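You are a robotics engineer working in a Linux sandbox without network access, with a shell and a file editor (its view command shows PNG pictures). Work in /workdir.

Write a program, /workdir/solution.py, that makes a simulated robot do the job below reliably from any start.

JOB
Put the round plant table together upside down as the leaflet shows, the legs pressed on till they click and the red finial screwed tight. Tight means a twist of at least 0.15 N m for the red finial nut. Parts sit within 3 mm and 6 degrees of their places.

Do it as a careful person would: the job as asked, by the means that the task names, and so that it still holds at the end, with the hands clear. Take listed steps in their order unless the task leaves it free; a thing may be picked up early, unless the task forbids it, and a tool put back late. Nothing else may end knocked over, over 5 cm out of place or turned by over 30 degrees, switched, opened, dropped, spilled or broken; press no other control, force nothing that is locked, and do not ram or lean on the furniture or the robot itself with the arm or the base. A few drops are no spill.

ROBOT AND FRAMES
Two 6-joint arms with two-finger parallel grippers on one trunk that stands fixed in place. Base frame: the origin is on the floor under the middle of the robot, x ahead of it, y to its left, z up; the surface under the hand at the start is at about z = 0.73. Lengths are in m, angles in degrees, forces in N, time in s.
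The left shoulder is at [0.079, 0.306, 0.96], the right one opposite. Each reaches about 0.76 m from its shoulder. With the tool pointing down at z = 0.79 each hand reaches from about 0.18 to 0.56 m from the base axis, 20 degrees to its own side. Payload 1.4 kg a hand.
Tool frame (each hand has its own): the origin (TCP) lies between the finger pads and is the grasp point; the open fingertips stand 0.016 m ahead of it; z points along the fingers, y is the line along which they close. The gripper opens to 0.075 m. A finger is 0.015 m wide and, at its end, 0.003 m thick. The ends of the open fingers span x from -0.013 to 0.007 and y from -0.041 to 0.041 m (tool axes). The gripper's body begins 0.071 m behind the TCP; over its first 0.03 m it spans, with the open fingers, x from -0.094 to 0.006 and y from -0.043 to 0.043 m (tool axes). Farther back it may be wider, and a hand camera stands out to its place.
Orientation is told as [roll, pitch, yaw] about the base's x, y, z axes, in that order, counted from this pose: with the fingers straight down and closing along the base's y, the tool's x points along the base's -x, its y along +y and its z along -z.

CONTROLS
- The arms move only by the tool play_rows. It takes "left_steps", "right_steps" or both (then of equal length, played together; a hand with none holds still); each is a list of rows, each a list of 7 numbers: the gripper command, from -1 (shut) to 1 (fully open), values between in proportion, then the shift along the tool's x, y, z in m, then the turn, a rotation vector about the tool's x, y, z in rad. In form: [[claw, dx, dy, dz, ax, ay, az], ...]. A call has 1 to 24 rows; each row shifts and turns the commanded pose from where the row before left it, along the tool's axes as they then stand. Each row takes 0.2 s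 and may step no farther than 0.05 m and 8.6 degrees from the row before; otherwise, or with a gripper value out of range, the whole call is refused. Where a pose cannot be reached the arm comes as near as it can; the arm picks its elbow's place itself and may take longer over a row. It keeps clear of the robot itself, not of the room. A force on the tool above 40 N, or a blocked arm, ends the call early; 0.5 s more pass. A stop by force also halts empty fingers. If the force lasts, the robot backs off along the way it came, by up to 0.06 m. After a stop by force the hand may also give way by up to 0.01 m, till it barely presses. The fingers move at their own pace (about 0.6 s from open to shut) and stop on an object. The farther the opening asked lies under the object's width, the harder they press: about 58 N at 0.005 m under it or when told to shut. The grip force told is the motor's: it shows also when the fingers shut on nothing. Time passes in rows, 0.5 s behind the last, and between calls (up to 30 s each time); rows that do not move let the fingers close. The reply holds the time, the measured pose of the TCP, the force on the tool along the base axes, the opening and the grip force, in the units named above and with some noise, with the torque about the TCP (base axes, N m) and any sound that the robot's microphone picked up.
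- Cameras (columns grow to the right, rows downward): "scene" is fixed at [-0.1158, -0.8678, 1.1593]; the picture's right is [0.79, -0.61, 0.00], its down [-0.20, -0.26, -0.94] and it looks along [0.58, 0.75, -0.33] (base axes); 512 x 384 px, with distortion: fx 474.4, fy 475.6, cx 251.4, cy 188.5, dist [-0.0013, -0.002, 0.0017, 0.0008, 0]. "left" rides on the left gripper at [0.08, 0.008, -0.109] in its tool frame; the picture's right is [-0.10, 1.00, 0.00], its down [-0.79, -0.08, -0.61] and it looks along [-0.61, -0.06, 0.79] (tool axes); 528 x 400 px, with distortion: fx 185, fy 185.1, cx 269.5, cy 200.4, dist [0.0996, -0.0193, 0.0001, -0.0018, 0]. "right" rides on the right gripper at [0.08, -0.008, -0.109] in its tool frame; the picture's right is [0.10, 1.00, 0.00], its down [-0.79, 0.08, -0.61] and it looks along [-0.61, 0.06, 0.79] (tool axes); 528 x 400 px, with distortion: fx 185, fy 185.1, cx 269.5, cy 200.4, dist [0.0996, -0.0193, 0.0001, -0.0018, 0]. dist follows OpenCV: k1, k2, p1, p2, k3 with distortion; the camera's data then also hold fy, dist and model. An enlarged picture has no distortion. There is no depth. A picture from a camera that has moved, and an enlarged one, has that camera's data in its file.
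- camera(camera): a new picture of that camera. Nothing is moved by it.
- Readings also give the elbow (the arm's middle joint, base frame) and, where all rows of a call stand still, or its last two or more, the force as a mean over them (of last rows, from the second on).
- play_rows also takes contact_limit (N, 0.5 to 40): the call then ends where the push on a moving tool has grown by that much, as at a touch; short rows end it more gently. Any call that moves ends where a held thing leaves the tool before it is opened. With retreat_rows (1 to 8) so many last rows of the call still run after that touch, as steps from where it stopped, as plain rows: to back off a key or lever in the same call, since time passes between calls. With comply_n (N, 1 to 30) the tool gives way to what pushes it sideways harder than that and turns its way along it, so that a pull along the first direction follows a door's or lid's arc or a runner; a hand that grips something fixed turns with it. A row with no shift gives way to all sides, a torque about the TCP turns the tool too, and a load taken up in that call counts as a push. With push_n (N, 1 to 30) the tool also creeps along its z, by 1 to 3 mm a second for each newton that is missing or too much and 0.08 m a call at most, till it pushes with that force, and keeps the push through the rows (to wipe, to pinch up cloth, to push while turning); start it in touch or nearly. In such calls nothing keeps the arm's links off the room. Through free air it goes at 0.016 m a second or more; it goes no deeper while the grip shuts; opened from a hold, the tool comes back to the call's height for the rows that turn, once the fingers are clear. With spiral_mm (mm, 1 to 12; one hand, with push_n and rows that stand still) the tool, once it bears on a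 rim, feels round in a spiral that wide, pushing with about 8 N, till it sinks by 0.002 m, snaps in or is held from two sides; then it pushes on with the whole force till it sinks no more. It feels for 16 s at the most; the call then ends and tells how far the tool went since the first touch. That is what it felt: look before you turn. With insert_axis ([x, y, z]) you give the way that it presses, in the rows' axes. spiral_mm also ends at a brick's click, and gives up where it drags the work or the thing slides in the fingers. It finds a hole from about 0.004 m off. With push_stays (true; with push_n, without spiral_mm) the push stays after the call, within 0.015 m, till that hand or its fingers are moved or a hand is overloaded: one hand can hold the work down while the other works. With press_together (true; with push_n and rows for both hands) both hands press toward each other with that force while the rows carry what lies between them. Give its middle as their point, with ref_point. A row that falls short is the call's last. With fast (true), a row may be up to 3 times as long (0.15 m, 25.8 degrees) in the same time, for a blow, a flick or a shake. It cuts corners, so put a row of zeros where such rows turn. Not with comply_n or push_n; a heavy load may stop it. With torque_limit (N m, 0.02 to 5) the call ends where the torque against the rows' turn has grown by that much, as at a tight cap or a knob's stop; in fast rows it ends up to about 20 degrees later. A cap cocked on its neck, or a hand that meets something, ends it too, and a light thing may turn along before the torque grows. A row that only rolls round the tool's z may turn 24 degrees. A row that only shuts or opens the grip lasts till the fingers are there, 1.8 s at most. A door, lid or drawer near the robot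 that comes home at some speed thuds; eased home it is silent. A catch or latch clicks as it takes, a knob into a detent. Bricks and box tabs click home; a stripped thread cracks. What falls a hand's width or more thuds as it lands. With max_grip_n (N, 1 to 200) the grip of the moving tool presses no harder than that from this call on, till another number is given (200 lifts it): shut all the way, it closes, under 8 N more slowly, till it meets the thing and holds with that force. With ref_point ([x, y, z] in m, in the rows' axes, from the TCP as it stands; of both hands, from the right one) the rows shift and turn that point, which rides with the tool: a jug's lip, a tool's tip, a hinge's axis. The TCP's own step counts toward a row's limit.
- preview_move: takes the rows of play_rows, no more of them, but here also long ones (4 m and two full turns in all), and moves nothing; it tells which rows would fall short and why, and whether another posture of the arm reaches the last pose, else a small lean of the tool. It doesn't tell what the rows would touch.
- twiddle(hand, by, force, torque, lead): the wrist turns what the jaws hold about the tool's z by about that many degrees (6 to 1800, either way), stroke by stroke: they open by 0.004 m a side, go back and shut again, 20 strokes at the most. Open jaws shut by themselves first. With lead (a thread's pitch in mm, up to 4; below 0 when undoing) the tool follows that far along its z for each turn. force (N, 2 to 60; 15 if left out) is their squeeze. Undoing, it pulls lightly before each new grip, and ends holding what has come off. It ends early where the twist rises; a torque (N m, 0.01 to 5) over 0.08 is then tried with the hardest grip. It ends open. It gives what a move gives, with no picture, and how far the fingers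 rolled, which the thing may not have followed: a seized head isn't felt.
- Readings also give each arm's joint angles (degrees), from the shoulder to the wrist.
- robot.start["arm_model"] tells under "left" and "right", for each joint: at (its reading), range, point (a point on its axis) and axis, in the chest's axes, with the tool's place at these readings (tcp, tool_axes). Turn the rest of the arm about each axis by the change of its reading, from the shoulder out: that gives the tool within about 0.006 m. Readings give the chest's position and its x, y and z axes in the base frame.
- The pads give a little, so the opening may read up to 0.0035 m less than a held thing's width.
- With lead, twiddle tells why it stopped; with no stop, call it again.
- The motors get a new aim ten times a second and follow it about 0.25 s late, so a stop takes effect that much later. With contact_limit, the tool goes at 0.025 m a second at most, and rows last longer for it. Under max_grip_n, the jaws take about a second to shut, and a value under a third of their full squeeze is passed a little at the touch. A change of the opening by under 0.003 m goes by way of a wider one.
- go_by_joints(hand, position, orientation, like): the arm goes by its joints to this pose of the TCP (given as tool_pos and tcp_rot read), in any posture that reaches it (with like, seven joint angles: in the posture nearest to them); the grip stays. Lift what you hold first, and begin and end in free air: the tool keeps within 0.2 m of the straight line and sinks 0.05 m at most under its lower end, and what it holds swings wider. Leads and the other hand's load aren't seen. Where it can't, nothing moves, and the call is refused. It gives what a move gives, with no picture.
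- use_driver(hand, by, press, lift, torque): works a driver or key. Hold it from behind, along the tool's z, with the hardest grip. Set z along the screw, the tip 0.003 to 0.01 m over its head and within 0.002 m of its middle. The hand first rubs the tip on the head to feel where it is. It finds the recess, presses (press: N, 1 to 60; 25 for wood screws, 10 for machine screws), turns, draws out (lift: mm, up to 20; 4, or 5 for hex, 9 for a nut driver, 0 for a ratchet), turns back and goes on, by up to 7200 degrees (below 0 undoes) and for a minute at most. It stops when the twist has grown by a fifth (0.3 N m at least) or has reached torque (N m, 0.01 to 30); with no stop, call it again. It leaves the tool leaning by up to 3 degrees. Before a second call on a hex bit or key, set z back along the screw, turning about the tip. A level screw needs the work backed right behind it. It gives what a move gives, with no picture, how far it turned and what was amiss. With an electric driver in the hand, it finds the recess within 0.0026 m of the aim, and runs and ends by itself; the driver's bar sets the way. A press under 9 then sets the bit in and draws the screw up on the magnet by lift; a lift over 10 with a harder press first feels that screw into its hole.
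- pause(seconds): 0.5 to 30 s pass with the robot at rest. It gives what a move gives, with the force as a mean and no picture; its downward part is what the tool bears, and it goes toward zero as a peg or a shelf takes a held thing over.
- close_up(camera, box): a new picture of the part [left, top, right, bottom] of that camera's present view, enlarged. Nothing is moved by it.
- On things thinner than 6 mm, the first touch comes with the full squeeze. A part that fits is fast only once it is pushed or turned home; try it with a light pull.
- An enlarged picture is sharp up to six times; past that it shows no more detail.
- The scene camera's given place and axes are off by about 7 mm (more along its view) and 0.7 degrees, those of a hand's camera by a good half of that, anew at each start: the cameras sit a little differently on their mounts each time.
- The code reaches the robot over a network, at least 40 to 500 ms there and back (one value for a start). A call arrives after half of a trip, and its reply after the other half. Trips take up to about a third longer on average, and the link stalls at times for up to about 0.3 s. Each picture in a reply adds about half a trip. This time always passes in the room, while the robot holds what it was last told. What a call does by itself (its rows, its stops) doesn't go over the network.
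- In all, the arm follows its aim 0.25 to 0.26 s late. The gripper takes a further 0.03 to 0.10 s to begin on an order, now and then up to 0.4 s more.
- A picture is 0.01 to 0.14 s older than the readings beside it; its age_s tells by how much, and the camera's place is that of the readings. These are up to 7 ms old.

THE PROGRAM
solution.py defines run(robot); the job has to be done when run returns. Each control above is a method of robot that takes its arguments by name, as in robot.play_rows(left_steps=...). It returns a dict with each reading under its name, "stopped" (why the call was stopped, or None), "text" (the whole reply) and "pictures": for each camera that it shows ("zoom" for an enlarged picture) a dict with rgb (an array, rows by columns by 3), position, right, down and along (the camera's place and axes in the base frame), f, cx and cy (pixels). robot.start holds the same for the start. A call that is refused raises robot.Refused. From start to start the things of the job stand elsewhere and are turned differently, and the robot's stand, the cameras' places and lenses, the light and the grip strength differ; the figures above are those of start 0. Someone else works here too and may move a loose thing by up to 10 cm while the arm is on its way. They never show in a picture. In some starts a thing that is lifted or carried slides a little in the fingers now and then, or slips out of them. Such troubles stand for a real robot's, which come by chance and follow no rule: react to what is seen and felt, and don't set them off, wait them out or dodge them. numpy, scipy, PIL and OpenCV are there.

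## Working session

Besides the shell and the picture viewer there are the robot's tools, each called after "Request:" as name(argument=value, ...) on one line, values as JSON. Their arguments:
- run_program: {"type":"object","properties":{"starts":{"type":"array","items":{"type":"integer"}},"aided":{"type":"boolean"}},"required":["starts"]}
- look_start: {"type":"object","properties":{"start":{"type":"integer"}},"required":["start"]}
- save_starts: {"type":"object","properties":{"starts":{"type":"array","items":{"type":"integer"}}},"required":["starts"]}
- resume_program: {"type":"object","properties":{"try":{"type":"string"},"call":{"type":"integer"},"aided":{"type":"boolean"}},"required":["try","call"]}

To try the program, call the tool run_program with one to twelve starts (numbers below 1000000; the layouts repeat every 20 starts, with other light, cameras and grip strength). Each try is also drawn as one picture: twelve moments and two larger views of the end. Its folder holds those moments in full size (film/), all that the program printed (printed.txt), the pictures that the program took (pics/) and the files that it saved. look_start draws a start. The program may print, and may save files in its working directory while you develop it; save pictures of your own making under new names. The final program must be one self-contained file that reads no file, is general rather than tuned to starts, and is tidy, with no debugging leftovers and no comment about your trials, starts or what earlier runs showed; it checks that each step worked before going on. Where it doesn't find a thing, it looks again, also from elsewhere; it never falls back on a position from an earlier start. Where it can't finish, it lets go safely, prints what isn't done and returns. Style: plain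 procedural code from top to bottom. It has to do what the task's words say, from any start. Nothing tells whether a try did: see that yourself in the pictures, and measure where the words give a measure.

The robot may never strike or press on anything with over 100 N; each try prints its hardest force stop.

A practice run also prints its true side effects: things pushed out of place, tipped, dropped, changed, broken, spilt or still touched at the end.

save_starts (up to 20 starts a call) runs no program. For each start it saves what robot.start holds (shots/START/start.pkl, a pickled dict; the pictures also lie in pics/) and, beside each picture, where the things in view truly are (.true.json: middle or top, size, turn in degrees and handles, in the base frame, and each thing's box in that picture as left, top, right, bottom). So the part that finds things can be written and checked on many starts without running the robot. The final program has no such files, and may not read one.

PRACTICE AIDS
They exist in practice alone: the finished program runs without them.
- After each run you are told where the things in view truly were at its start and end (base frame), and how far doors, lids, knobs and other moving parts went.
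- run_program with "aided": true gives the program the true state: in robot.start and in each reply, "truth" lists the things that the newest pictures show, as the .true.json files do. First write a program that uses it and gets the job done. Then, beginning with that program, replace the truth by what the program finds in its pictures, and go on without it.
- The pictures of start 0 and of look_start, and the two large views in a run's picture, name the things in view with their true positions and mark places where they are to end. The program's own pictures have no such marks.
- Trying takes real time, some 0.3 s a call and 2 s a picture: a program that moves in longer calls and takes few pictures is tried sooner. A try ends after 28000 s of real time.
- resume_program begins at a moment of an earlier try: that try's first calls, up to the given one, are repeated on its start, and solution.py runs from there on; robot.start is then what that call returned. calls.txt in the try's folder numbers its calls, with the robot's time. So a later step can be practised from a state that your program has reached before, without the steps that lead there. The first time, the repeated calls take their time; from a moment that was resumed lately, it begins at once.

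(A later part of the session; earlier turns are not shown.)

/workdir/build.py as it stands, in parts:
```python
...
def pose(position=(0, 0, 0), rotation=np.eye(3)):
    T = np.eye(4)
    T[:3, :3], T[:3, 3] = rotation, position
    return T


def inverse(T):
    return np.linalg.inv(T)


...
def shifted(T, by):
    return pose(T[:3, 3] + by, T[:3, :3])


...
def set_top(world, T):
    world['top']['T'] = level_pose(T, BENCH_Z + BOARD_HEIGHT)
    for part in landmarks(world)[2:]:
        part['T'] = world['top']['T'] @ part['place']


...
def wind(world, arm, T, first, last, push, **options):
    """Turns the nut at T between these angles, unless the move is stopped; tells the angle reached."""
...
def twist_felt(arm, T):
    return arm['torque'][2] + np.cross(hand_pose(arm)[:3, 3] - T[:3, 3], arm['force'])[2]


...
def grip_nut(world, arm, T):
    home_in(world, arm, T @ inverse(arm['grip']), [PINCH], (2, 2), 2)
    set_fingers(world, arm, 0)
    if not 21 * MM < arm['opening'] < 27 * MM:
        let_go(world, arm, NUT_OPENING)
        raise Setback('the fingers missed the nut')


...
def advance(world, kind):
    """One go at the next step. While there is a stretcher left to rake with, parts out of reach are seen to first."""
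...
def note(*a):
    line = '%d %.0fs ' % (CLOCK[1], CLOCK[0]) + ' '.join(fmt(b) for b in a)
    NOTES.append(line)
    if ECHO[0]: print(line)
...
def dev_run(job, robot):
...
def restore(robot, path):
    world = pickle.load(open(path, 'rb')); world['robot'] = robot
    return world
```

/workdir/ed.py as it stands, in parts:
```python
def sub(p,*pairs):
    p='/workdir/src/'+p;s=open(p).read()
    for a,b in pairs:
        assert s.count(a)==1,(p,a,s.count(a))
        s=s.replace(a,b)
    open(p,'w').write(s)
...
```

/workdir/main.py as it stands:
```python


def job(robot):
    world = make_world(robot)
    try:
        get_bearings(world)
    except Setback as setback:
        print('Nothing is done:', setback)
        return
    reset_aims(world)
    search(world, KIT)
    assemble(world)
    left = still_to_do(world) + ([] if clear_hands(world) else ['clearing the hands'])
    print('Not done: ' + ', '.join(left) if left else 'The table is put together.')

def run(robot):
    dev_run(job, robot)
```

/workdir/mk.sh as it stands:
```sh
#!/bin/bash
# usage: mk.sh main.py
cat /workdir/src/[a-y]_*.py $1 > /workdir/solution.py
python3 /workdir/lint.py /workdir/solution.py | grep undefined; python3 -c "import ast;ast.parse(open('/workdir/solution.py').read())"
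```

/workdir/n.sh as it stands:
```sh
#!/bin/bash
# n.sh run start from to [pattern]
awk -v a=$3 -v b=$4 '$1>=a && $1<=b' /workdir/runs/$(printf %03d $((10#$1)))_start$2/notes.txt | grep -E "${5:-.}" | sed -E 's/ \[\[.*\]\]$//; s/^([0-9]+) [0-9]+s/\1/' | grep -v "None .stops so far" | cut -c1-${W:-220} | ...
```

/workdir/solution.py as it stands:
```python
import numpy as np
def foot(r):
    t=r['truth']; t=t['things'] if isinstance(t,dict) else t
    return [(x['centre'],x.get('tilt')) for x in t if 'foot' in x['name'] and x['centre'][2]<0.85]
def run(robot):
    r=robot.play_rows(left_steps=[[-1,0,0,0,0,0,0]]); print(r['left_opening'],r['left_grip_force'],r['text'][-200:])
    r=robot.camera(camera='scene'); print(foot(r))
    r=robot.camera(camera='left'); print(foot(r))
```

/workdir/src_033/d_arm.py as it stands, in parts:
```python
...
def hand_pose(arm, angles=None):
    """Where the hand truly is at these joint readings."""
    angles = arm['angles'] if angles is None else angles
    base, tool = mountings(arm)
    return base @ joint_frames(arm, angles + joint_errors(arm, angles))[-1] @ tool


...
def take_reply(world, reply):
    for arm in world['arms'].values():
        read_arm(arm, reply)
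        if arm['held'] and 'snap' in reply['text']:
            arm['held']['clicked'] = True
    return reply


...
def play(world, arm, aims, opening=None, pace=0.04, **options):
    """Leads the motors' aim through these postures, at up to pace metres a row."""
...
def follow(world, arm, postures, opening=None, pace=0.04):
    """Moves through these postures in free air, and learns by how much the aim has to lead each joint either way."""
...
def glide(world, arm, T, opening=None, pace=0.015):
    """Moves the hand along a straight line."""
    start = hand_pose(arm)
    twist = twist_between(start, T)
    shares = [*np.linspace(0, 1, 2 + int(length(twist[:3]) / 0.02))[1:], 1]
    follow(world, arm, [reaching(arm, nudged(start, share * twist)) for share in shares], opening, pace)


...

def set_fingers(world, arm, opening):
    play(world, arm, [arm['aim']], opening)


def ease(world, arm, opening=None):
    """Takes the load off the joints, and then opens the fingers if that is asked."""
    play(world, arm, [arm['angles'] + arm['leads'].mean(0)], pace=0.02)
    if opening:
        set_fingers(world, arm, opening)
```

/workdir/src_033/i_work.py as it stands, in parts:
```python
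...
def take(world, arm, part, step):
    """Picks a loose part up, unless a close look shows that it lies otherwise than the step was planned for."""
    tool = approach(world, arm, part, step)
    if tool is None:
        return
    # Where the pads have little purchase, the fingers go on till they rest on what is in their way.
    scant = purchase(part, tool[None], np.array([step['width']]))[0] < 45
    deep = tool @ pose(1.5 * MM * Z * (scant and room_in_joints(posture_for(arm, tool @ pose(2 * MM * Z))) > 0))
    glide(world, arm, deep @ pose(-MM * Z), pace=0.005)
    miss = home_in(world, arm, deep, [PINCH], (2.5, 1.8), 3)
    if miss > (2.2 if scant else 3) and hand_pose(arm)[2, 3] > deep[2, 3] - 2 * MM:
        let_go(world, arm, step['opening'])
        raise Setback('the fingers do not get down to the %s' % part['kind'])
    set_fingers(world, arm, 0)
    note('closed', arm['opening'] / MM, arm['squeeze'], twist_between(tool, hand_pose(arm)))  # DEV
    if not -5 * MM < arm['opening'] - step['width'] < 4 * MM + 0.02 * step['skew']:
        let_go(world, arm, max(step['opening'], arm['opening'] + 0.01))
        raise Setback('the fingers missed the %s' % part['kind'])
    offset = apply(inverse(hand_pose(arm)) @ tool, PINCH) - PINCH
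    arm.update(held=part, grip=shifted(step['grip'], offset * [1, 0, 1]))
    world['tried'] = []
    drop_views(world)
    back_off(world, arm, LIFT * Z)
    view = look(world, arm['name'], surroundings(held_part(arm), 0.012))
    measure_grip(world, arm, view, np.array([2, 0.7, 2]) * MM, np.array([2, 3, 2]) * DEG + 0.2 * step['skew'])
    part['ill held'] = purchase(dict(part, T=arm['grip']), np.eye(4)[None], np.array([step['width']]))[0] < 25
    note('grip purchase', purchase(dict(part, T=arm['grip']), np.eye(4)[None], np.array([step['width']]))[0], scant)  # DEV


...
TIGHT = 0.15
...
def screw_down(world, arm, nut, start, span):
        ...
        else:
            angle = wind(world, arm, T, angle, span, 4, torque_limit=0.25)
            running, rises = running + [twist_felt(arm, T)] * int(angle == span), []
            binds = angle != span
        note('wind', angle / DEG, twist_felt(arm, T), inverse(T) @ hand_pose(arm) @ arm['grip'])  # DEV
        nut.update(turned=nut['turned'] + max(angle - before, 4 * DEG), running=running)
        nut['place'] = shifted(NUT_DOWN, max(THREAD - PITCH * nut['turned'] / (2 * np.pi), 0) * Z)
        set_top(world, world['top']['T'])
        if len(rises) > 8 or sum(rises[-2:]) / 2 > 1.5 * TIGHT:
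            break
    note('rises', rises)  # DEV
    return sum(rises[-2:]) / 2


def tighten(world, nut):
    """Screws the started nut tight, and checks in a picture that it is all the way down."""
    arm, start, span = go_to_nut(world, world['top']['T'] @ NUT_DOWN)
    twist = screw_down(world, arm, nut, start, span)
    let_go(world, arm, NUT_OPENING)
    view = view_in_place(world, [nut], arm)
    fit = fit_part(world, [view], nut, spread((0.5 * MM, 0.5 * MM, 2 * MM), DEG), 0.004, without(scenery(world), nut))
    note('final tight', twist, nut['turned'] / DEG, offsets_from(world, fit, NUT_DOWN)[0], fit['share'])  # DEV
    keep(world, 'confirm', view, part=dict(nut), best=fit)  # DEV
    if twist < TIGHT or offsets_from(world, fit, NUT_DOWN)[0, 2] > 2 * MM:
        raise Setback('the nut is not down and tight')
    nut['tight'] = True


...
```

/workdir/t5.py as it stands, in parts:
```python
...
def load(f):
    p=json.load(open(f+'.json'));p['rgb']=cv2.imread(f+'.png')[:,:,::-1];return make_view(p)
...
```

```bash
cd /workdir && export PYTHONPATH=/workdir && python3 - <<'E'
from ed import *
sub('d_arm.py',('''def set_fingers(world, arm, opening):
    play(world, arm, [arm['aim']], opening)
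''','''def set_fingers(world, arm, opening, squeeze=200):
    play(world, arm, [arm['aim']], opening, max_grip_n=squeeze)
'''))
sub('i_work.py',('''    set_fingers(world, arm, 0)
    note('closed\'''','''    # Fingertips that snap shut can flick a part away, so they meet it gently before they squeeze.
    set_fingers(world, arm, 0, squeeze=10)
    note('gently', arm['opening'] / MM, arm['squeeze'])  # DEV
    set_fingers(world, arm, 0)
    note('closed\''''))
E
for r in "035 242" "035 245" "033 224" "035 240" "035 241"; do echo == $r; W=200 ./n.sh $r 0 2000 'rises|final tight|stroke|crack|SETBACK the nut'; done; W=200 ./n.sh 035 245 0 200 '=====|closed|SETBACK'; W=200 ./n.sh 035 239 400 600 '=====|closed|SETBACK'
```

```text
== 035 242
370 stroke right 180 <-0.6 0.0 19.4 yaw 180.0 tilt 172.5>
451 rises [0.0758 0.105 0.106 0.0718 0.151 0.107 0.0671 -0.0517 0.0363]
455 final tight -0.00768 1.63e+03 (-0.3 0.2 0.5) 0.918
455 SETBACK the nut is not down and tight
455 stroke right 180 <-0.6 0.0 19.4 yaw 180.0 tilt 172.5>
479 rises [0.213 0.226 0.278]
483 final tight 0.252 2.08e+03 (0.1 0.1 -0.6) 0.924
== 035 245
491 stroke right 105 <2.0 0.0 18.7 yaw 180.0 tilt 157.5>
637 rises [0.156 0.0944 0.0511 0.124 0.292 0.085 0.0219 0.052 0.0511]
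641 final tight 0.0516 2.22e+03 (0.2 0.1 0.1) 0.925
641 SETBACK the nut is not down and tight
641 stroke right 105 <2.0 0.0 18.7 yaw 180.0 tilt 157.5>
656 rises [0.1 0.113 0.255 0.163 0.277 0.179]
660 final tight 0.228 2.3e+03 (-0.0 0.1 0.2) 0.917
== 033 224
420 stroke right 180 <-0.6 0.0 19.4 yaw 180.0 tilt 172.5>
514 rises [0.0818 0.159 0.192 0.19 0.161 0.173 0.0513 0.151 0.122]
518 final tight 0.137 2.17e+03 (-0.2 -0.1 -0.3) 0.916
518 SETBACK the nut is not down and tight
518 stroke right 180 <-0.6 0.0 19.4 yaw 180.0 tilt 172.5>
527 rises [0.27 0.278]
531 final tight 0.274 2.18e+03 (-0.1 0.0 -0.4) 0.921
== 035 240
356 stroke right 150 <0.7 0.0 19.1 yaw 180.0 tilt 165.0>
461 rises [0.153 0.212 0.255]
465 final tight 0.234 2.14e+03 (-0.2 -0.1 -0.2) 0.926
== 035 241
426 stroke right 180 <-0.6 0.0 19.4 yaw 180.0 tilt 172.5>
520 rises [0.188 0.183 0.231 0.396]
524 final tight 0.314 2.17e+03 (-0.3 -0.1 -0.3) 0.913
36 ===== rail <305.7 -325.6 738.5 yaw 103.4 tilt 89.8>
45 closed 28.9 56.6 [-0.5 1.0 0.3|-0.10 0.04 -0.07]
73 closed 12.1 57.1 [-1.2 -2.0 -2.9|-1.93 -0.41 -0.18]
91 ===== rail <521.3 -269.4 737.5 yaw 72.4 tilt 0.3>
98 closed 12.2 57 [-1.7 0.4 0.7|-0.27 0.23 -0.02]
113 ===== rail <633.1 -477.3 737.2 yaw 47.9 tilt 0.4>
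123 closed 12.2 57.2 [1.0 1.2 -0.8|-1.30 0.26 -0.48]
138 ===== rail <673.0 -327.7 736.3 yaw 77.4 tilt 90.0>
147 closed 0 43.1 [8.8 1.3 8.4|-1.65 -1.67 -1.08]
150 SETBACK the fingers missed the rail
150 ===== rail <673.5 -327.0 736.2 yaw 77.8 tilt 89.5>
152 SETBACK the rail is not seen where it was
156 ===== rail <715.0 -348.0 736.8 yaw 32.7 tilt 89.6>
164 closed 28.9 57.6 [-1.0 -0.1 0.3|0.17 0.22 -0.12]
185 closed 12.1 57.3 [-0.5 0.4 -0.7|-0.29 0.48 0.25]
466 ===== foot <337.2 237.4 740.2 yaw 0.0 tilt 0.4>
472 closed 26.9 53.5 [-0.1 0.1 1.4|0.03 -0.02 0.02]
487 ===== foot <360.3 72.2 739.6 yaw 0.1 tilt 0.4>
494 closed 0 34.8 [-1.7 -0.3 -0.2|-0.13 0.04 -0.08]
497 SETBACK the fingers missed the foot
497 ===== foot <434.4 135.4 739.5 yaw 0.0 tilt 0.4>
506 closed 26.5 54.1 [1.1 0.7 -0.8|0.73 -0.03 -0.09]
527 ===== foot <327.9 165.2 740.2 yaw -0.0 tilt 0.2>
537 closed 26.9 53.6 [-0.8 -1.3 -0.1|-0.17 0.34 -0.27]
552 ===== foot <568.8 310.7 732.6 yaw -0.0 tilt 0.5>
560 closed 26.9 53.8 [1.7 0.3 1.5|0.07 -0.18 -0.03]
```

```bash
cd /workdir && export OMP_NUM_THREADS=1 && cat > t70.py <<'E'
import glob,pickle,re,sys,numpy as np
for d in sorted(sum([glob.glob('runs/%s_start*'%r) for r in sys.argv[1:]],[])):
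    try: st,log=pickle.load(open(d+'/log.pkl','rb'))
    except Exception: continue
    N=open(d+'/notes.txt').read().split('\n')
    play=[int(l.split()[0]) for l in N if 'final nut play' in l]
    if not play: continue
    seq=[]
    for i,(n,k,r,t) in enumerate(log,1):
        if isinstance(r,dict) and r.get('pictures') and 'truth' in r:
            tr=r['truth']; tr=tr['things'] if isinstance(tr,dict) else tr
            u=[x for x in tr if 'nut' in x['name']]; s=[x for x in tr if 'stud' in x['name']]
            if u and s: seq.append((i,u[0]['yaw']-s[0]['yaw'],u[0]['centre'][2]))
    b=[s for s in seq if s[0]<play[-1]]; a=[s for s in seq if s[0]>play[-1]]
    if not a or not b: continue
    tight=[l.split()[4:6] for l in N if 'final tight' in l]
    span=[l.split()[4] for l in N if ' stroke ' in l]
    print(d[5:].replace('_start',':'),'start turn %4d z %.3f | after %4d total %4d'%((b[-1][1]-a[0][1])%360,a[0][2],(a[0][1]-a[-1][1]+180)%360-180,(b[-1][1]-a[-1][1]+100)%360-100),span[:1],[(t[0],int(float(t[1]))) for t in tight])
E
python3 t70.py 030 031 032 033 035; W=120 H=70 ./n.sh 035 242 430 480 'wind|TEXT'
```

```text
030:200 start turn    0 z 0.770 | after    0 total    0 ['150'] [('0.242', 2160)]
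030:201 start turn    0 z 0.770 | after    0 total    0 ['180'] [('0.244', 2180)]
030:202 start turn    0 z 0.770 | after   -1 total   -1 ['180'] [('0.238', 2070)]
030:203 start turn    0 z 0.770 | after   -1 total   -1 ['150'] [('0.225', 2150)]
030:204 start turn    0 z 0.770 | after    0 total    0 ['180'] [('0.234', 2180)]
030:205 start turn    0 z 0.770 | after    1 total    1 ['105'] [('0.229', 2220)]
030:207 start turn    0 z 0.770 | after   -1 total   -1 ['180'] [('0.247', 2010)]
030:208 start turn    0 z 0.770 | after    0 total    0 ['150'] [('0.274', 2140)]
030:209 start turn    0 z 0.770 | after   -1 total   -1 ['180'] [('0.318', 2020)]
031:210 start turn    0 z 0.770 | after    0 total    0 ['180'] [('0.299', 2180)]
031:211 start turn    0 z 0.770 | after    0 total    0 ['150'] [('0.332', 2050)]
031:213 start turn    0 z 0.770 | after   -1 total   -1 ['150'] [('0.306', 2160)]
031:214 start turn    0 z 0.770 | after   -1 total   -1 ['180'] [('0.244', 2250)]
031:215 start turn    0 z 0.770 | after    0 total    0 ['150'] [('0.232', 2080)]
031:216 start turn    0 z 0.770 | after    0 total    0 ['150'] [('0.309', 2190)]
031:217 start turn    0 z 0.770 | after   -1 total   -1 ['180'] [('0.28', 2040)]
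031:218 start turn    0 z 0.770 | after    0 total    0 ['180'] [('0.274', 2040)]
031:219 start turn    0 z 0.770 | after    0 total    0 ['180'] [('0.327', 2170)]
032:212 start turn    0 z 0.770 | after    0 total    0 ['120'] [('0.227', 2160)]
032:230 start turn    0 z 0.770 | after    0 total    0 ['180'] [('0.321', 2200)]
032:231 start turn    0 z 0.770 | after   -1 total   -1 ['150'] [('0.274', 2030)]
032:232 start turn    0 z 0.770 | after   -1 total   -1 ['120'] [('0.299', 2190)]
032:233 start turn    0 z 0.770 | after    0 total    0 ['150'] [('0.276', 2180)]
032:234 start turn    0 z 0.770 | after    0 total    0 ['180'] [('0.28', 2180)]
032:235 start turn    0 z 0.770 | after    0 total    0 ['150'] [('0.227', 2080)]
032:236 start turn    0 z 0.770 | after    0 total    0 ['150'] [('0.23', 2190)]
032:237 start turn    1 z 0.770 | after   -1 total    0 ['180'] [('0.229', 2040)]
032:238 start turn    0 z 0.770 | after    0 total    0 ['180'] [('0.258', 2180)]
033:220 start turn    0 z 0.770 | after    0 total    0 ['150'] [('0.252', 2040)]
033:221 start turn    0 z 0.770 | after    1 total    1 ['165'] [('0.319', 2200)]
033:222 start turn    0 z 0.770 | after   -1 total   -1 ['180'] [('0.271', 2070)]
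033:223 start turn    0 z 0.770 | after    0 total    0 ['150'] [('0.282', 2170)]
033:224 start turn    0 z 0.770 | after   -1 total   -1 ['180'] [('0.137', 2170), ('0.274', 2180)]
033:225 start turn    0 z 0.770 | after    0 total    0 ['105'] [('0.306', 2100)]
033:226 start turn    0 z 0.770 | after    0 total    0 ['180'] [('0.312', 2170)]
033:227 start turn    0 z 0.770 | after    0 total    0 ['180'] [('0.303', 2150)]
033:229 start turn    0 z 0.770 | after   -1 total   -1 ['180'] [('0.293', 2040)]
035:228 start turn    0 z 0.770 | after    0 total    0 ['150'] [('0.232', 2130)]
035:239 start turn    0 z 0.770 | after    0 total    0 ['180'] [('0.316', 2200)]
035:240 start turn    0 z 0.770 | after   -1 total   -1 ['150'] [('0.234', 2140)]
035:241 start turn    0 z 0.770 | after    0 total    0 ['180'] [('0.314', 2170)]
035:242 start turn    0 z 0.770 | after   -1 total   -1 ['180'] [('-0.00768', 1630), ('0.252', 2080)]
035:243 start turn    0 z 0.770 | after    0 total    0 ['150'] [('0.235', 2150)]
035:244 start turn    0 z 0.770 | after   -1 total   -1 ['180'] [('0.157', 2170)]
035:245 start turn    0 z 0.770 | after    0 total    0 ['105'] [('0.0516', 2220), ('0.228', 2300)]
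035:246 start turn  359 z 0.770 | after    0 total   -1 ['180'] [('0.29', 2150)]
035:247 start turn    0 z 0.770 | after    0 total    0 ['180'] [('0.241', 2140)]
434 TEXT play_rows stopped in row 23 (right hand): the torque grew by the amount asked; the commanded pose is now the me
436 wind 155 -0.0383 <-0.4 0.3 -2.6 yaw -154.9 tilt 0.6>
437 wind 159 0.151 <-1.1 0.6 -3.8 yaw -158.0 tilt 0.8>
438 wind 163 0.18 <-1.1 1.0 -3.6 yaw -162.0 tilt 0.7>
439 wind 167 0.181 <-0.0 0.8 -3.6 yaw -165.8 tilt 0.4>
440 wind 171 0.147 <-1.1 1.9 -3.9 yaw -170.0 tilt 0.7>
441 wind 175 0.226 <-0.1 1.5 -3.6 yaw -174.1 tilt 0.7>
442 wind 179 0.182 <-0.7 1.6 -3.6 yaw -177.9 tilt 0.6>
449 wind 4 0.142 <-0.4 1.3 -0.5 yaw -4.5 tilt 0.6>
450 wind 8 0.0235 <0.3 0.8 -1.2 yaw -8.1 tilt 0.7>
451 wind 12 0.111 <-0.1 1.6 -0.4 yaw -11.8 tilt 0.7>
462 wind 180 0.0722 <0.1 0.3 -0.8 yaw -179.6 tilt 0.6>
468 wind 180 0.129 <1.2 1.5 -2.3 yaw -179.3 tilt 0.4>
474 TEXT play_rows stopped in row 11 (right hand): the torque grew by the amount asked; the commanded pose is now the me
476 wind 72.3 -0.0247 <0.2 2.9 -0.4 yaw -72.3 tilt 0.9>
477 wind 76.3 0.288 <-0.6 3.0 -1.5 yaw -74.5 tilt 0.9>
478 wind 80.3 0.301 <-0.9 2.9 -1.4 yaw -78.0 tilt 0.8>
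479 wind 84.3 0.353 <-0.8 2.9 -1.5 yaw -81.6 tilt 0.7>
```

```bash
cd /workdir && export OMP_NUM_THREADS=1 && sed -i "s/if 'nut' in x/if 'finial' in x/" t70.py && python3 t70.py 030 031 032 033 035 | sed 's/start turn//' | sort -k7 -n; W=120 H=70 ./n.sh 035 244 0 2000 'wind|TEXT.*torque|rises' | tail -24
```

```text
030:207   180 z 0.916 | after -158 total   22 ['180'] [('0.247', 2010)]
030:209   179 z 0.916 | after -155 total   24 ['180'] [('0.318', 2020)]
031:218   166 z 0.916 | after -139 total   27 ['180'] [('0.274', 2040)]
033:229   164 z 0.916 | after -138 total   26 ['180'] [('0.293', 2040)]
031:217   151 z 0.916 | after -129 total   22 ['180'] [('0.28', 2040)]
032:237   151 z 0.916 | after -129 total   22 ['180'] [('0.229', 2040)]
032:231   150 z 0.916 | after -128 total   22 ['150'] [('0.274', 2030)]
033:220   149 z 0.916 | after -127 total   22 ['150'] [('0.252', 2040)]
031:211   134 z 0.916 | after -111 total   23 ['150'] [('0.332', 2050)]
032:235   120 z 0.916 | after  -96 total   24 ['150'] [('0.227', 2080)]
030:202   120 z 0.916 | after  -95 total   25 ['180'] [('0.238', 2070)]
031:215   119 z 0.916 | after  -94 total   25 ['150'] [('0.232', 2080)]
033:222   119 z 0.916 | after  -94 total   25 ['180'] [('0.271', 2070)]
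035:242   120 z 0.916 | after  -93 total   27 ['180'] [('-0.00768', 1630), ('0.252', 2080)]
033:225   136 z 0.916 | after  -72 total   64 ['105'] [('0.306', 2100)]
030:208    60 z 0.917 | after  -36 total   24 ['150'] [('0.274', 2140)]
035:228    60 z 0.917 | after  -36 total   24 ['150'] [('0.232', 2130)]
035:246    44 z 0.917 | after  -22 total   22 ['180'] [('0.29', 2150)]
035:247    45 z 0.917 | after  -22 total   23 ['180'] [('0.241', 2140)]
030:203    44 z 0.917 | after  -21 total   23 ['150'] [('0.225', 2150)]
035:240    45 z 0.917 | after  -20 total   25 ['150'] [('0.234', 2140)]
033:227    45 z 0.917 | after  -19 total   26 ['180'] [('0.303', 2150)]
032:212    60 z 0.917 | after  -14 total   46 ['120'] [('0.227', 2160)]
035:243    45 z 0.917 | after  -14 total   31 ['150'] [('0.235', 2150)]
031:213    29 z 0.917 | after   -5 total   24 ['150'] [('0.306', 2160)]
033:223    30 z 0.917 | after   -5 total   25 ['150'] [('0.282', 2170)]
030:200    30 z 0.917 | after   -4 total   26 ['150'] [('0.242', 2160)]
033:226    29 z 0.917 | after   -4 total   25 ['180'] [('0.312', 2170)]
035:241    29 z 0.917 | after   -4 total   25 ['180'] [('0.314', 2170)]
035:244    14 z 0.917 | after   -1 total   13 ['180'] [('0.157', 2170)]
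030:204    15 z 0.917 | after    9 total   24 ['180'] [('0.234', 2180)]
031:210    14 z 0.917 | after   11 total   25 ['180'] [('0.299', 2180)]
032:238    14 z 0.917 | after   12 total   26 ['180'] [('0.258', 2180)]
032:234    15 z 0.917 | after   13 total   28 ['180'] [('0.28', 2180)]
033:224    14 z 0.917 | after   13 total   27 ['180'] [('0.137', 2170), ('0.274', 2180)]
030:201    44 z 0.917 | after   14 total   58 ['180'] [('0.244', 2180)]
031:219    14 z 0.917 | after   14 total   28 ['180'] [('0.327', 2170)]
032:233    14 z 0.917 | after   14 total   28 ['150'] [('0.276', 2180)]
032:236    14 z 0.917 | after   23 total   37 ['150'] [('0.23', 2190)]
031:216    14 z 0.917 | after   24 total   38 ['150'] [('0.309', 2190)]
035:239     2 z 0.917 | after   24 total   26 ['180'] [('0.316', 2200)]
033:221     0 z 0.917 | after   26 total   26 ['165'] [('0.319', 2200)]
032:232     0 z 0.917 | after   27 total   27 ['120'] [('0.299', 2190)]
032:230     0 z 0.917 | after   28 total   28 ['180'] [('0.321', 2200)]
031:214   359 z 0.917 | after   30 total   29 ['180'] [('0.244', 2250)]
030:205     0 z 0.917 | after   42 total   42 ['105'] [('0.229', 2220)]
035:245     0 z 0.917 | after  119 total  119 ['105'] [('0.0516', 2220), ('0.228', 2300)]
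301 wind 180 0.079 <1.8 1.1 -0.8 yaw -179.3 tilt 0.4>
307 wind 180 0.0345 <2.4 0.3 -0.0 yaw -179.2 tilt 0.1>
314 wind 180 0.0638 <0.6 1.3 -2.3 yaw -179.9 tilt 0.3>
320 wind 180 0.0799 <2.2 1.4 -1.5 yaw -179.1 tilt 0.2>
327 wind 180 0.0731 <1.5 1.8 -0.2 yaw -179.7 tilt 0.2>
333 wind 180 0.0174 <2.2 1.2 -1.2 yaw -179.4 tilt 0.2>
339 wind 180 0.0471 <2.5 1.3 -1.7 yaw -179.4 tilt 0.2>
346 wind 180 0.0277 <3.1 1.3 -1.3 yaw -179.5 tilt 0.8>
353 wind 180 0.0195 <3.6 1.6 -0.1 yaw -179.4 tilt 0.4>
361 wind 180 0.00439 <1.6 1.2 0.3 yaw -179.6 tilt 0.2>
368 wind 180 0.0725 <3.1 1.8 -1.1 yaw -179.3 tilt 0.6>
375 TEXT play_rows stopped in row 22 (right hand): the torque grew by the amount asked; the commanded pose is now the me
377 wind 152 -0.0146 <2.0 1.2 -1.5 yaw -152.0 tilt 0.7>
378 wind 156 0.203 <1.3 1.4 -2.1 yaw -154.9 tilt 0.5>
379 wind 160 0.167 <0.3 1.4 -2.0 yaw -158.6 tilt 0.6>
380 wind 164 0.173 <0.7 1.2 -1.8 yaw -162.9 tilt 0.4>
381 wind 168 0.184 <1.3 1.1 -1.8 yaw -166.9 tilt 0.5>
382 wind 172 0.26 <1.0 1.5 -2.1 yaw -170.8 tilt 0.6>
383 wind 176 0.202 <0.9 1.4 -1.9 yaw -174.3 tilt 0.5>
384 wind 180 0.227 <0.9 1.5 -2.0 yaw -178.7 tilt 0.6>
391 wind 4 0.195 <0.3 0.7 -1.1 yaw -3.1 tilt 0.2>
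392 wind 8 0.229 <0.4 0.8 -1.8 yaw -6.6 tilt 0.4>
392 rises [0.147 0.112 0.117 0.129 0.204 0.147 0.172 0.14 0.174]
```

```bash
cd /workdir && grep -n "^FRICTION\|^STIFFNESS\|^JERKS" src/d_arm.py; ls runs/035_start244/world_*; cat > m70.py <<'E'


def truth_nut(robot):
    r = robot.close_up(camera='right', box=[150, 60, 390, 240]); t = r['truth']; t = t['things'] if isinstance(t, dict) else t
    u = [x for x in t if 'finial' in x['name']]; s = [x for x in t if 'stud' in x['name']]
    if not u or not s:
        r = robot.camera(camera='scene'); t = r['truth']; t = t['things'] if isinstance(t, dict) else t
        u = [x for x in t if 'finial' in x['name']]; s = [x for x in t if 'stud' in x['name']]
    return u[0], s[0]
def screw_down(world, arm, nut, start, span):
    glide(world, arm, pose(nut['T'][:3, 3], start) @ inverse(arm['grip']))
    angle = 0; nut['turned'] = 0; n = 0
    while n < 32:
        T = pose(nut['T'][:3, 3], start)
        if angle > span - 4 * DEG:
            ease(world, arm, NUT_OPENING)
            follow(world, arm, arc(arm, shifted(T, 2 * MM * Z), angle, 0), pace=0.045)
            angle = 0
        if arm['claw'] > -1:
            grip_nut(world, arm, T)
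        before = angle
        if nut['turned'] > 2100 * DEG:
            angle = wind(world, arm, T, angle, angle + 3 * DEG, 7); n += 1
        else:
            angle = wind(world, arm, T, angle, span - 2 * DEG, 4)
        felt = twist_felt(arm, T); lag = angle + np.arctan2(*(inverse(T) @ hand_pose(arm) @ arm['grip'])[[1, 0], 0])
        if nut['turned'] > 1700 * DEG:
            u, s = truth_nut(world['robot'])
            if n == 1: print(u)
            print('%d felt %.3f lag %.1f nut %s stud %s F %s' % (angle / DEG, felt, lag / DEG, u['yaw'] - s['yaw'], s['yaw'], np.round(arm['force'])))
        nut.update(turned=nut['turned'] + angle - before)
        nut['place'] = shifted(NUT_DOWN, max(THREAD - PITCH * nut['turned'] / (2 * np.pi), 0) * Z)
        set_top(world, world['top']['T'])
    print([l for l in NOTES if 'TEXT' in l])
    raise KeyError
def job(robot):
    f, call = open('/workdir/resume.txt').read().split()
    world = restore(robot, '/workdir/runs/%s/world_%s.pkl' % (f, call))
    if 'left_tcp_rot' in robot.start: take_reply(world, robot.start)
    with suppress(KeyError): advance(world, 'tightening')

def run(robot):
    dev_run(job, robot)
E
./n.sh 035 244 0 2000 '===== tighten'
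```

```text
11:FRICTION = np.array([0.2, 0.8, 0.55, 0.5, 0.6, 0.35]) * DEG
12:JERKS = np.array([0.04, 0.12, 0.15, 0.12, 0.1, 0.08]) * DEG
13:STIFFNESS = np.array([80.0, 80.0, 80.0, 10.0, 10.0, 10.0])
runs/035_start244/world_100.pkl
runs/035_start244/world_124.pkl
runs/035_start244/world_154.pkl
runs/035_start244/world_178.pkl
runs/035_start244/world_200.pkl
runs/035_start244/world_221.pkl
runs/035_start244/world_23.pkl
runs/035_start244/world_244.pkl
runs/035_start244/world_271.pkl
runs/035_start244/world_294.pkl
runs/035_start244/world_396.pkl
runs/035_start244/world_423.pkl
runs/035_start244/world_448.pkl
runs/035_start244/world_49.pkl
runs/035_start244/world_495.pkl
runs/035_start244/world_74.pkl
294 ===== tighten
```

```bash
cd /workdir && echo 035_start244 294 > resume.txt && ./mk.sh m70.py
```

```text
(no output)
```

Request:
resume_program(try="035_start244", call=294, aided=true)

```text
start 244: the program ran to its end; ended at 694 s after 149 calls; force stops 0; side effects: stand finial is still touched; picture: runs/039_start244/film.png
truly, at the start (base frame, m): walnut apron rail middle [0.548, -0.333, 0.754], turned -92.0 degrees; walnut bun foot middle [0.346, 0.133, 0.749], turned 8.0 degrees; walnut apron rail middle [0.486, -0.247, 0.754], turned -163.0 degrees; walnut bun foot middle [0.582, 0.175, 0.74], turned 161.0 degrees; walnut apron rail middle [0.22, -0.239, 0.75], turned 18.0 degrees; walnut bun foot middle [0.498, 0.335, 0.74], turned 97.0 degrees; walnut apron rail middle [0.427, -0.481, 0.754], turned 114.0 degrees; walnut bun foot middle [0.258, 0.25, 0.749], turned 147.0 degrees; stretcher with the stud middle [0.37, -0.355, 0.756], turned -90.0 degrees; stretcher with the middle hole middle [0.309, -0.341, 0.753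], turned 86.0 degrees; turned table leg middle [0.49, 0.265, 0.817], turned -90.0 degrees; turned table leg middle [0.49, 0.203, 0.817], turned -90.0 degrees; turned table leg middle [0.49, 0.141, 0.817], turned -90.0 degrees; turned table leg middle [0.49, 0.079, 0.817], turned -90.0 degrees; red finial nut middle [0.233, -0.024, 0.739], turned -3.0 degrees; round plant table top middle [0.405, -0.09, 0.755], turned -90.0 degrees
truly, at the end (base frame, m): walnut apron rail middle [0.343, -0.09, 0.77], turned -91.0 degrees; walnut bun foot middle [0.346, 0.133, 0.749], turned 8.0 degrees; walnut apron rail middle [0.402, -0.15, 0.77], turned 179.0 degrees; walnut bun foot middle [0.582, 0.175, 0.74], turned 161.0 degrees; walnut apron rail middle [0.462, -0.091, 0.77], turned 89.0 degrees; walnut bun foot middle [0.498, 0.335, 0.74], turned 97.0 degrees; walnut apron rail middle [0.404, -0.03, 0.77], turned 179.0 degrees; walnut bun foot middle [0.258, 0.25, 0.749], turned 147.0 degrees; stretcher with the stud middle [0.403, -0.09, 0.9], turned -136.0 degrees; stretcher with the middle hole middle [0.403, -0.09, 0.896], turned 134.0 degrees; turned table leg middle [0.462, -0.151, 0.833], turned -60.0 degrees; turned table leg middle [0.342, -0.149, 0.833], turned -75.0 degrees; turned table leg middle [0.463, -0.031, 0.833], turned -90.0 degrees; turned table leg middle [0.343, -0.029, 0.833], turned -91.0 degrees; red finial nut middle [0.403, -0.09, 0.911], turned 47.0 degrees; round plant table top middle [0.402, -0.09, 0.755], turned -91.0 degrees
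178 felt 0.062 lag 0.6 nut 70.0 stud -136.0 F [3. 1. 2.]
178 felt 0.045 lag 1.0 nut 253.0 stud -136.0 F [ 1. -0.  1.]
{'name': 'red finial nut', 'centre': [0.403, -0.09, 0.911], 'size': [0.025, 0.025, 0.018], 'yaw': 115.0, 'tilt': 0, 'foot_top_z': [0.902, 0.92]}
3 felt 0.080 lag 0.9 nut 251.0 stud -136.0 F [-0.  1. 11.]
6 felt 0.095 lag 0.6 nut 248.0 stud -136.0 F [-1. -1. 10.]
9 felt 0.095 lag 0.7 nut 245.0 stud -136.0 F [-4. -1.  8.]
12 felt 0.047 lag 0.8 nut 241.0 stud -135.0 F [-1.  2. 12.]
15 felt 0.097 lag 0.9 nut 239.0 stud -136.0 F [-3. -1.  7.]
18 felt 0.099 lag 1.0 nut 237.0 stud -136.0 F [-3. -1.  8.]
21 felt 0.113 lag 1.3 nut 234.0 stud -136.0 F [-2. -2.  6.]
24 felt 0.106 lag 1.2 nut 231.0 stud -136.0 F [-1. -1. 10.]
27 felt 0.168 lag 1.4 nut 228.0 stud -136.0 F [-1. -1. 10.]
30 felt 0.182 lag 1.6 nut 225.0 stud -136.0 F [-2.  0. 10.]
33 felt 0.202 lag 1.6 nut 222.0 stud -136.0 F [-2. -1.  9.]
36 felt 0.270 lag 2.1 nut 220.0 stud -136.0 F [-1. -1. 10.]
39 felt 0.383 lag 2.2 nut 217.0 stud -136.0 F [-2. -0.  9.]
41 felt 0.288 lag 2.6 nut 214.0 stud -136.0 F [-0.  0. 10.]
44 felt 0.344 lag 2.8 nut 212.0 stud -136.0 F [ 2.  1. 12.]
47 felt 0.364 lag 2.9 nut 209.0 stud -136.0 F [-3. -2.  8.]
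50 felt 0.414 lag 3.0 nut 206.0 stud -136.0 F [ 2.  0. 12.]
53 felt 0.558 lag 3.2 nut 204.0 stud -136.0 F [-3. -3.  8.]
56 felt 0.512 lag 3.5 nut 201.0 stud -136.0 F [-1. -1.  9.]
59 felt 0.591 lag 3.7 nut 199.0 stud -136.0 F [-1. -1.  9.]
62 felt 0.695 lag 4.0 nut 196.0 stud -136.0 F [-0.  1. 10.]
65 felt 0.686 lag 4.4 nut 194.0 stud -136.0 F [ 0.  1. 11.]
69 felt 0.756 lag 4.7 nut 192.0 stud -136.0 F [-2. -3.  9.]
72 felt 0.669 lag 4.8 nut 190.0 stud -136.0 F [-1. -0. 10.]
75 felt 0.679 lag 5.1 nut 188.0 stud -136.0 F [ 0.  1. 11.]
78 felt 0.687 lag 5.0 nut 186.0 stud -136.0 F [-2. -0.  9.]
81 felt 0.725 lag 5.3 nut 185.0 stud -136.0 F [-2.  0.  8.]
84 felt 0.633 lag 4.7 nut 184.0 stud -136.0 F [-2. -2.  9.]
87 felt 0.758 lag 4.8 nut 184.0 stud -136.0 F [-3. -1.  8.]
90 felt 0.610 lag 4.5 nut 183.0 stud -136.0 F [ 1.  0. 10.]
93 felt 0.519 lag 3.9 nut 183.0 stud -136.0 F [-1. -0. 11.]
96 felt 0.490 lag 3.6 nut 183.0 stud -136.0 F [4. 4. 9.]
[]
calls 149 pics 35 real 505 cpu 2 MB 136
```

```bash
cd /workdir && export PYTHONPATH=/workdir && python3 - <<'E'
from ed import *
sub('i_work.py',('''def screw_down(world, arm, nut, start, span):
    """Turns the nut in strokes and, once it binds, in small steps till it is well past tight; tells the twist."""
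''','''def feels_tight(rises):
    """Tells if the twist has stayed well past tight for some steps; the joints' friction alone can come near it."""
    return any(sum(rises[-count:]) / count > margin * TIGHT for count, margin in ((2, 2.5), (5, 1.8), (10, 1.5)))


def screw_down(world, arm, nut, start, span):
    """Turns the nut in strokes and, once it binds, in small steps; tells if it has come tight."""
'''),('''        if len(rises) > 8 or sum(rises[-2:]) / 2 > 1.5 * TIGHT:
''','''        if feels_tight(rises) or len(rises) == 20:
'''),('''    return sum(rises[-2:]) / 2
''','''    return feels_tight(rises)
'''),('    twist = screw_down(','    tight = screw_down('),("note('final tight', twist,","note('final tight', tight,"),
('    if twist < TIGHT or offsets','    if not tight or offsets'))
E
./mk.sh main.py; python3 final.py /tmp/final.py
```

```text
unused globals: ['TENON_SPAN', 'finger']
duplicates: set()
2431 lines; over 120: 0 max 120
note( 0; keep( 0; DEV 0; pickle 0; truth 0; open( 0; 
```

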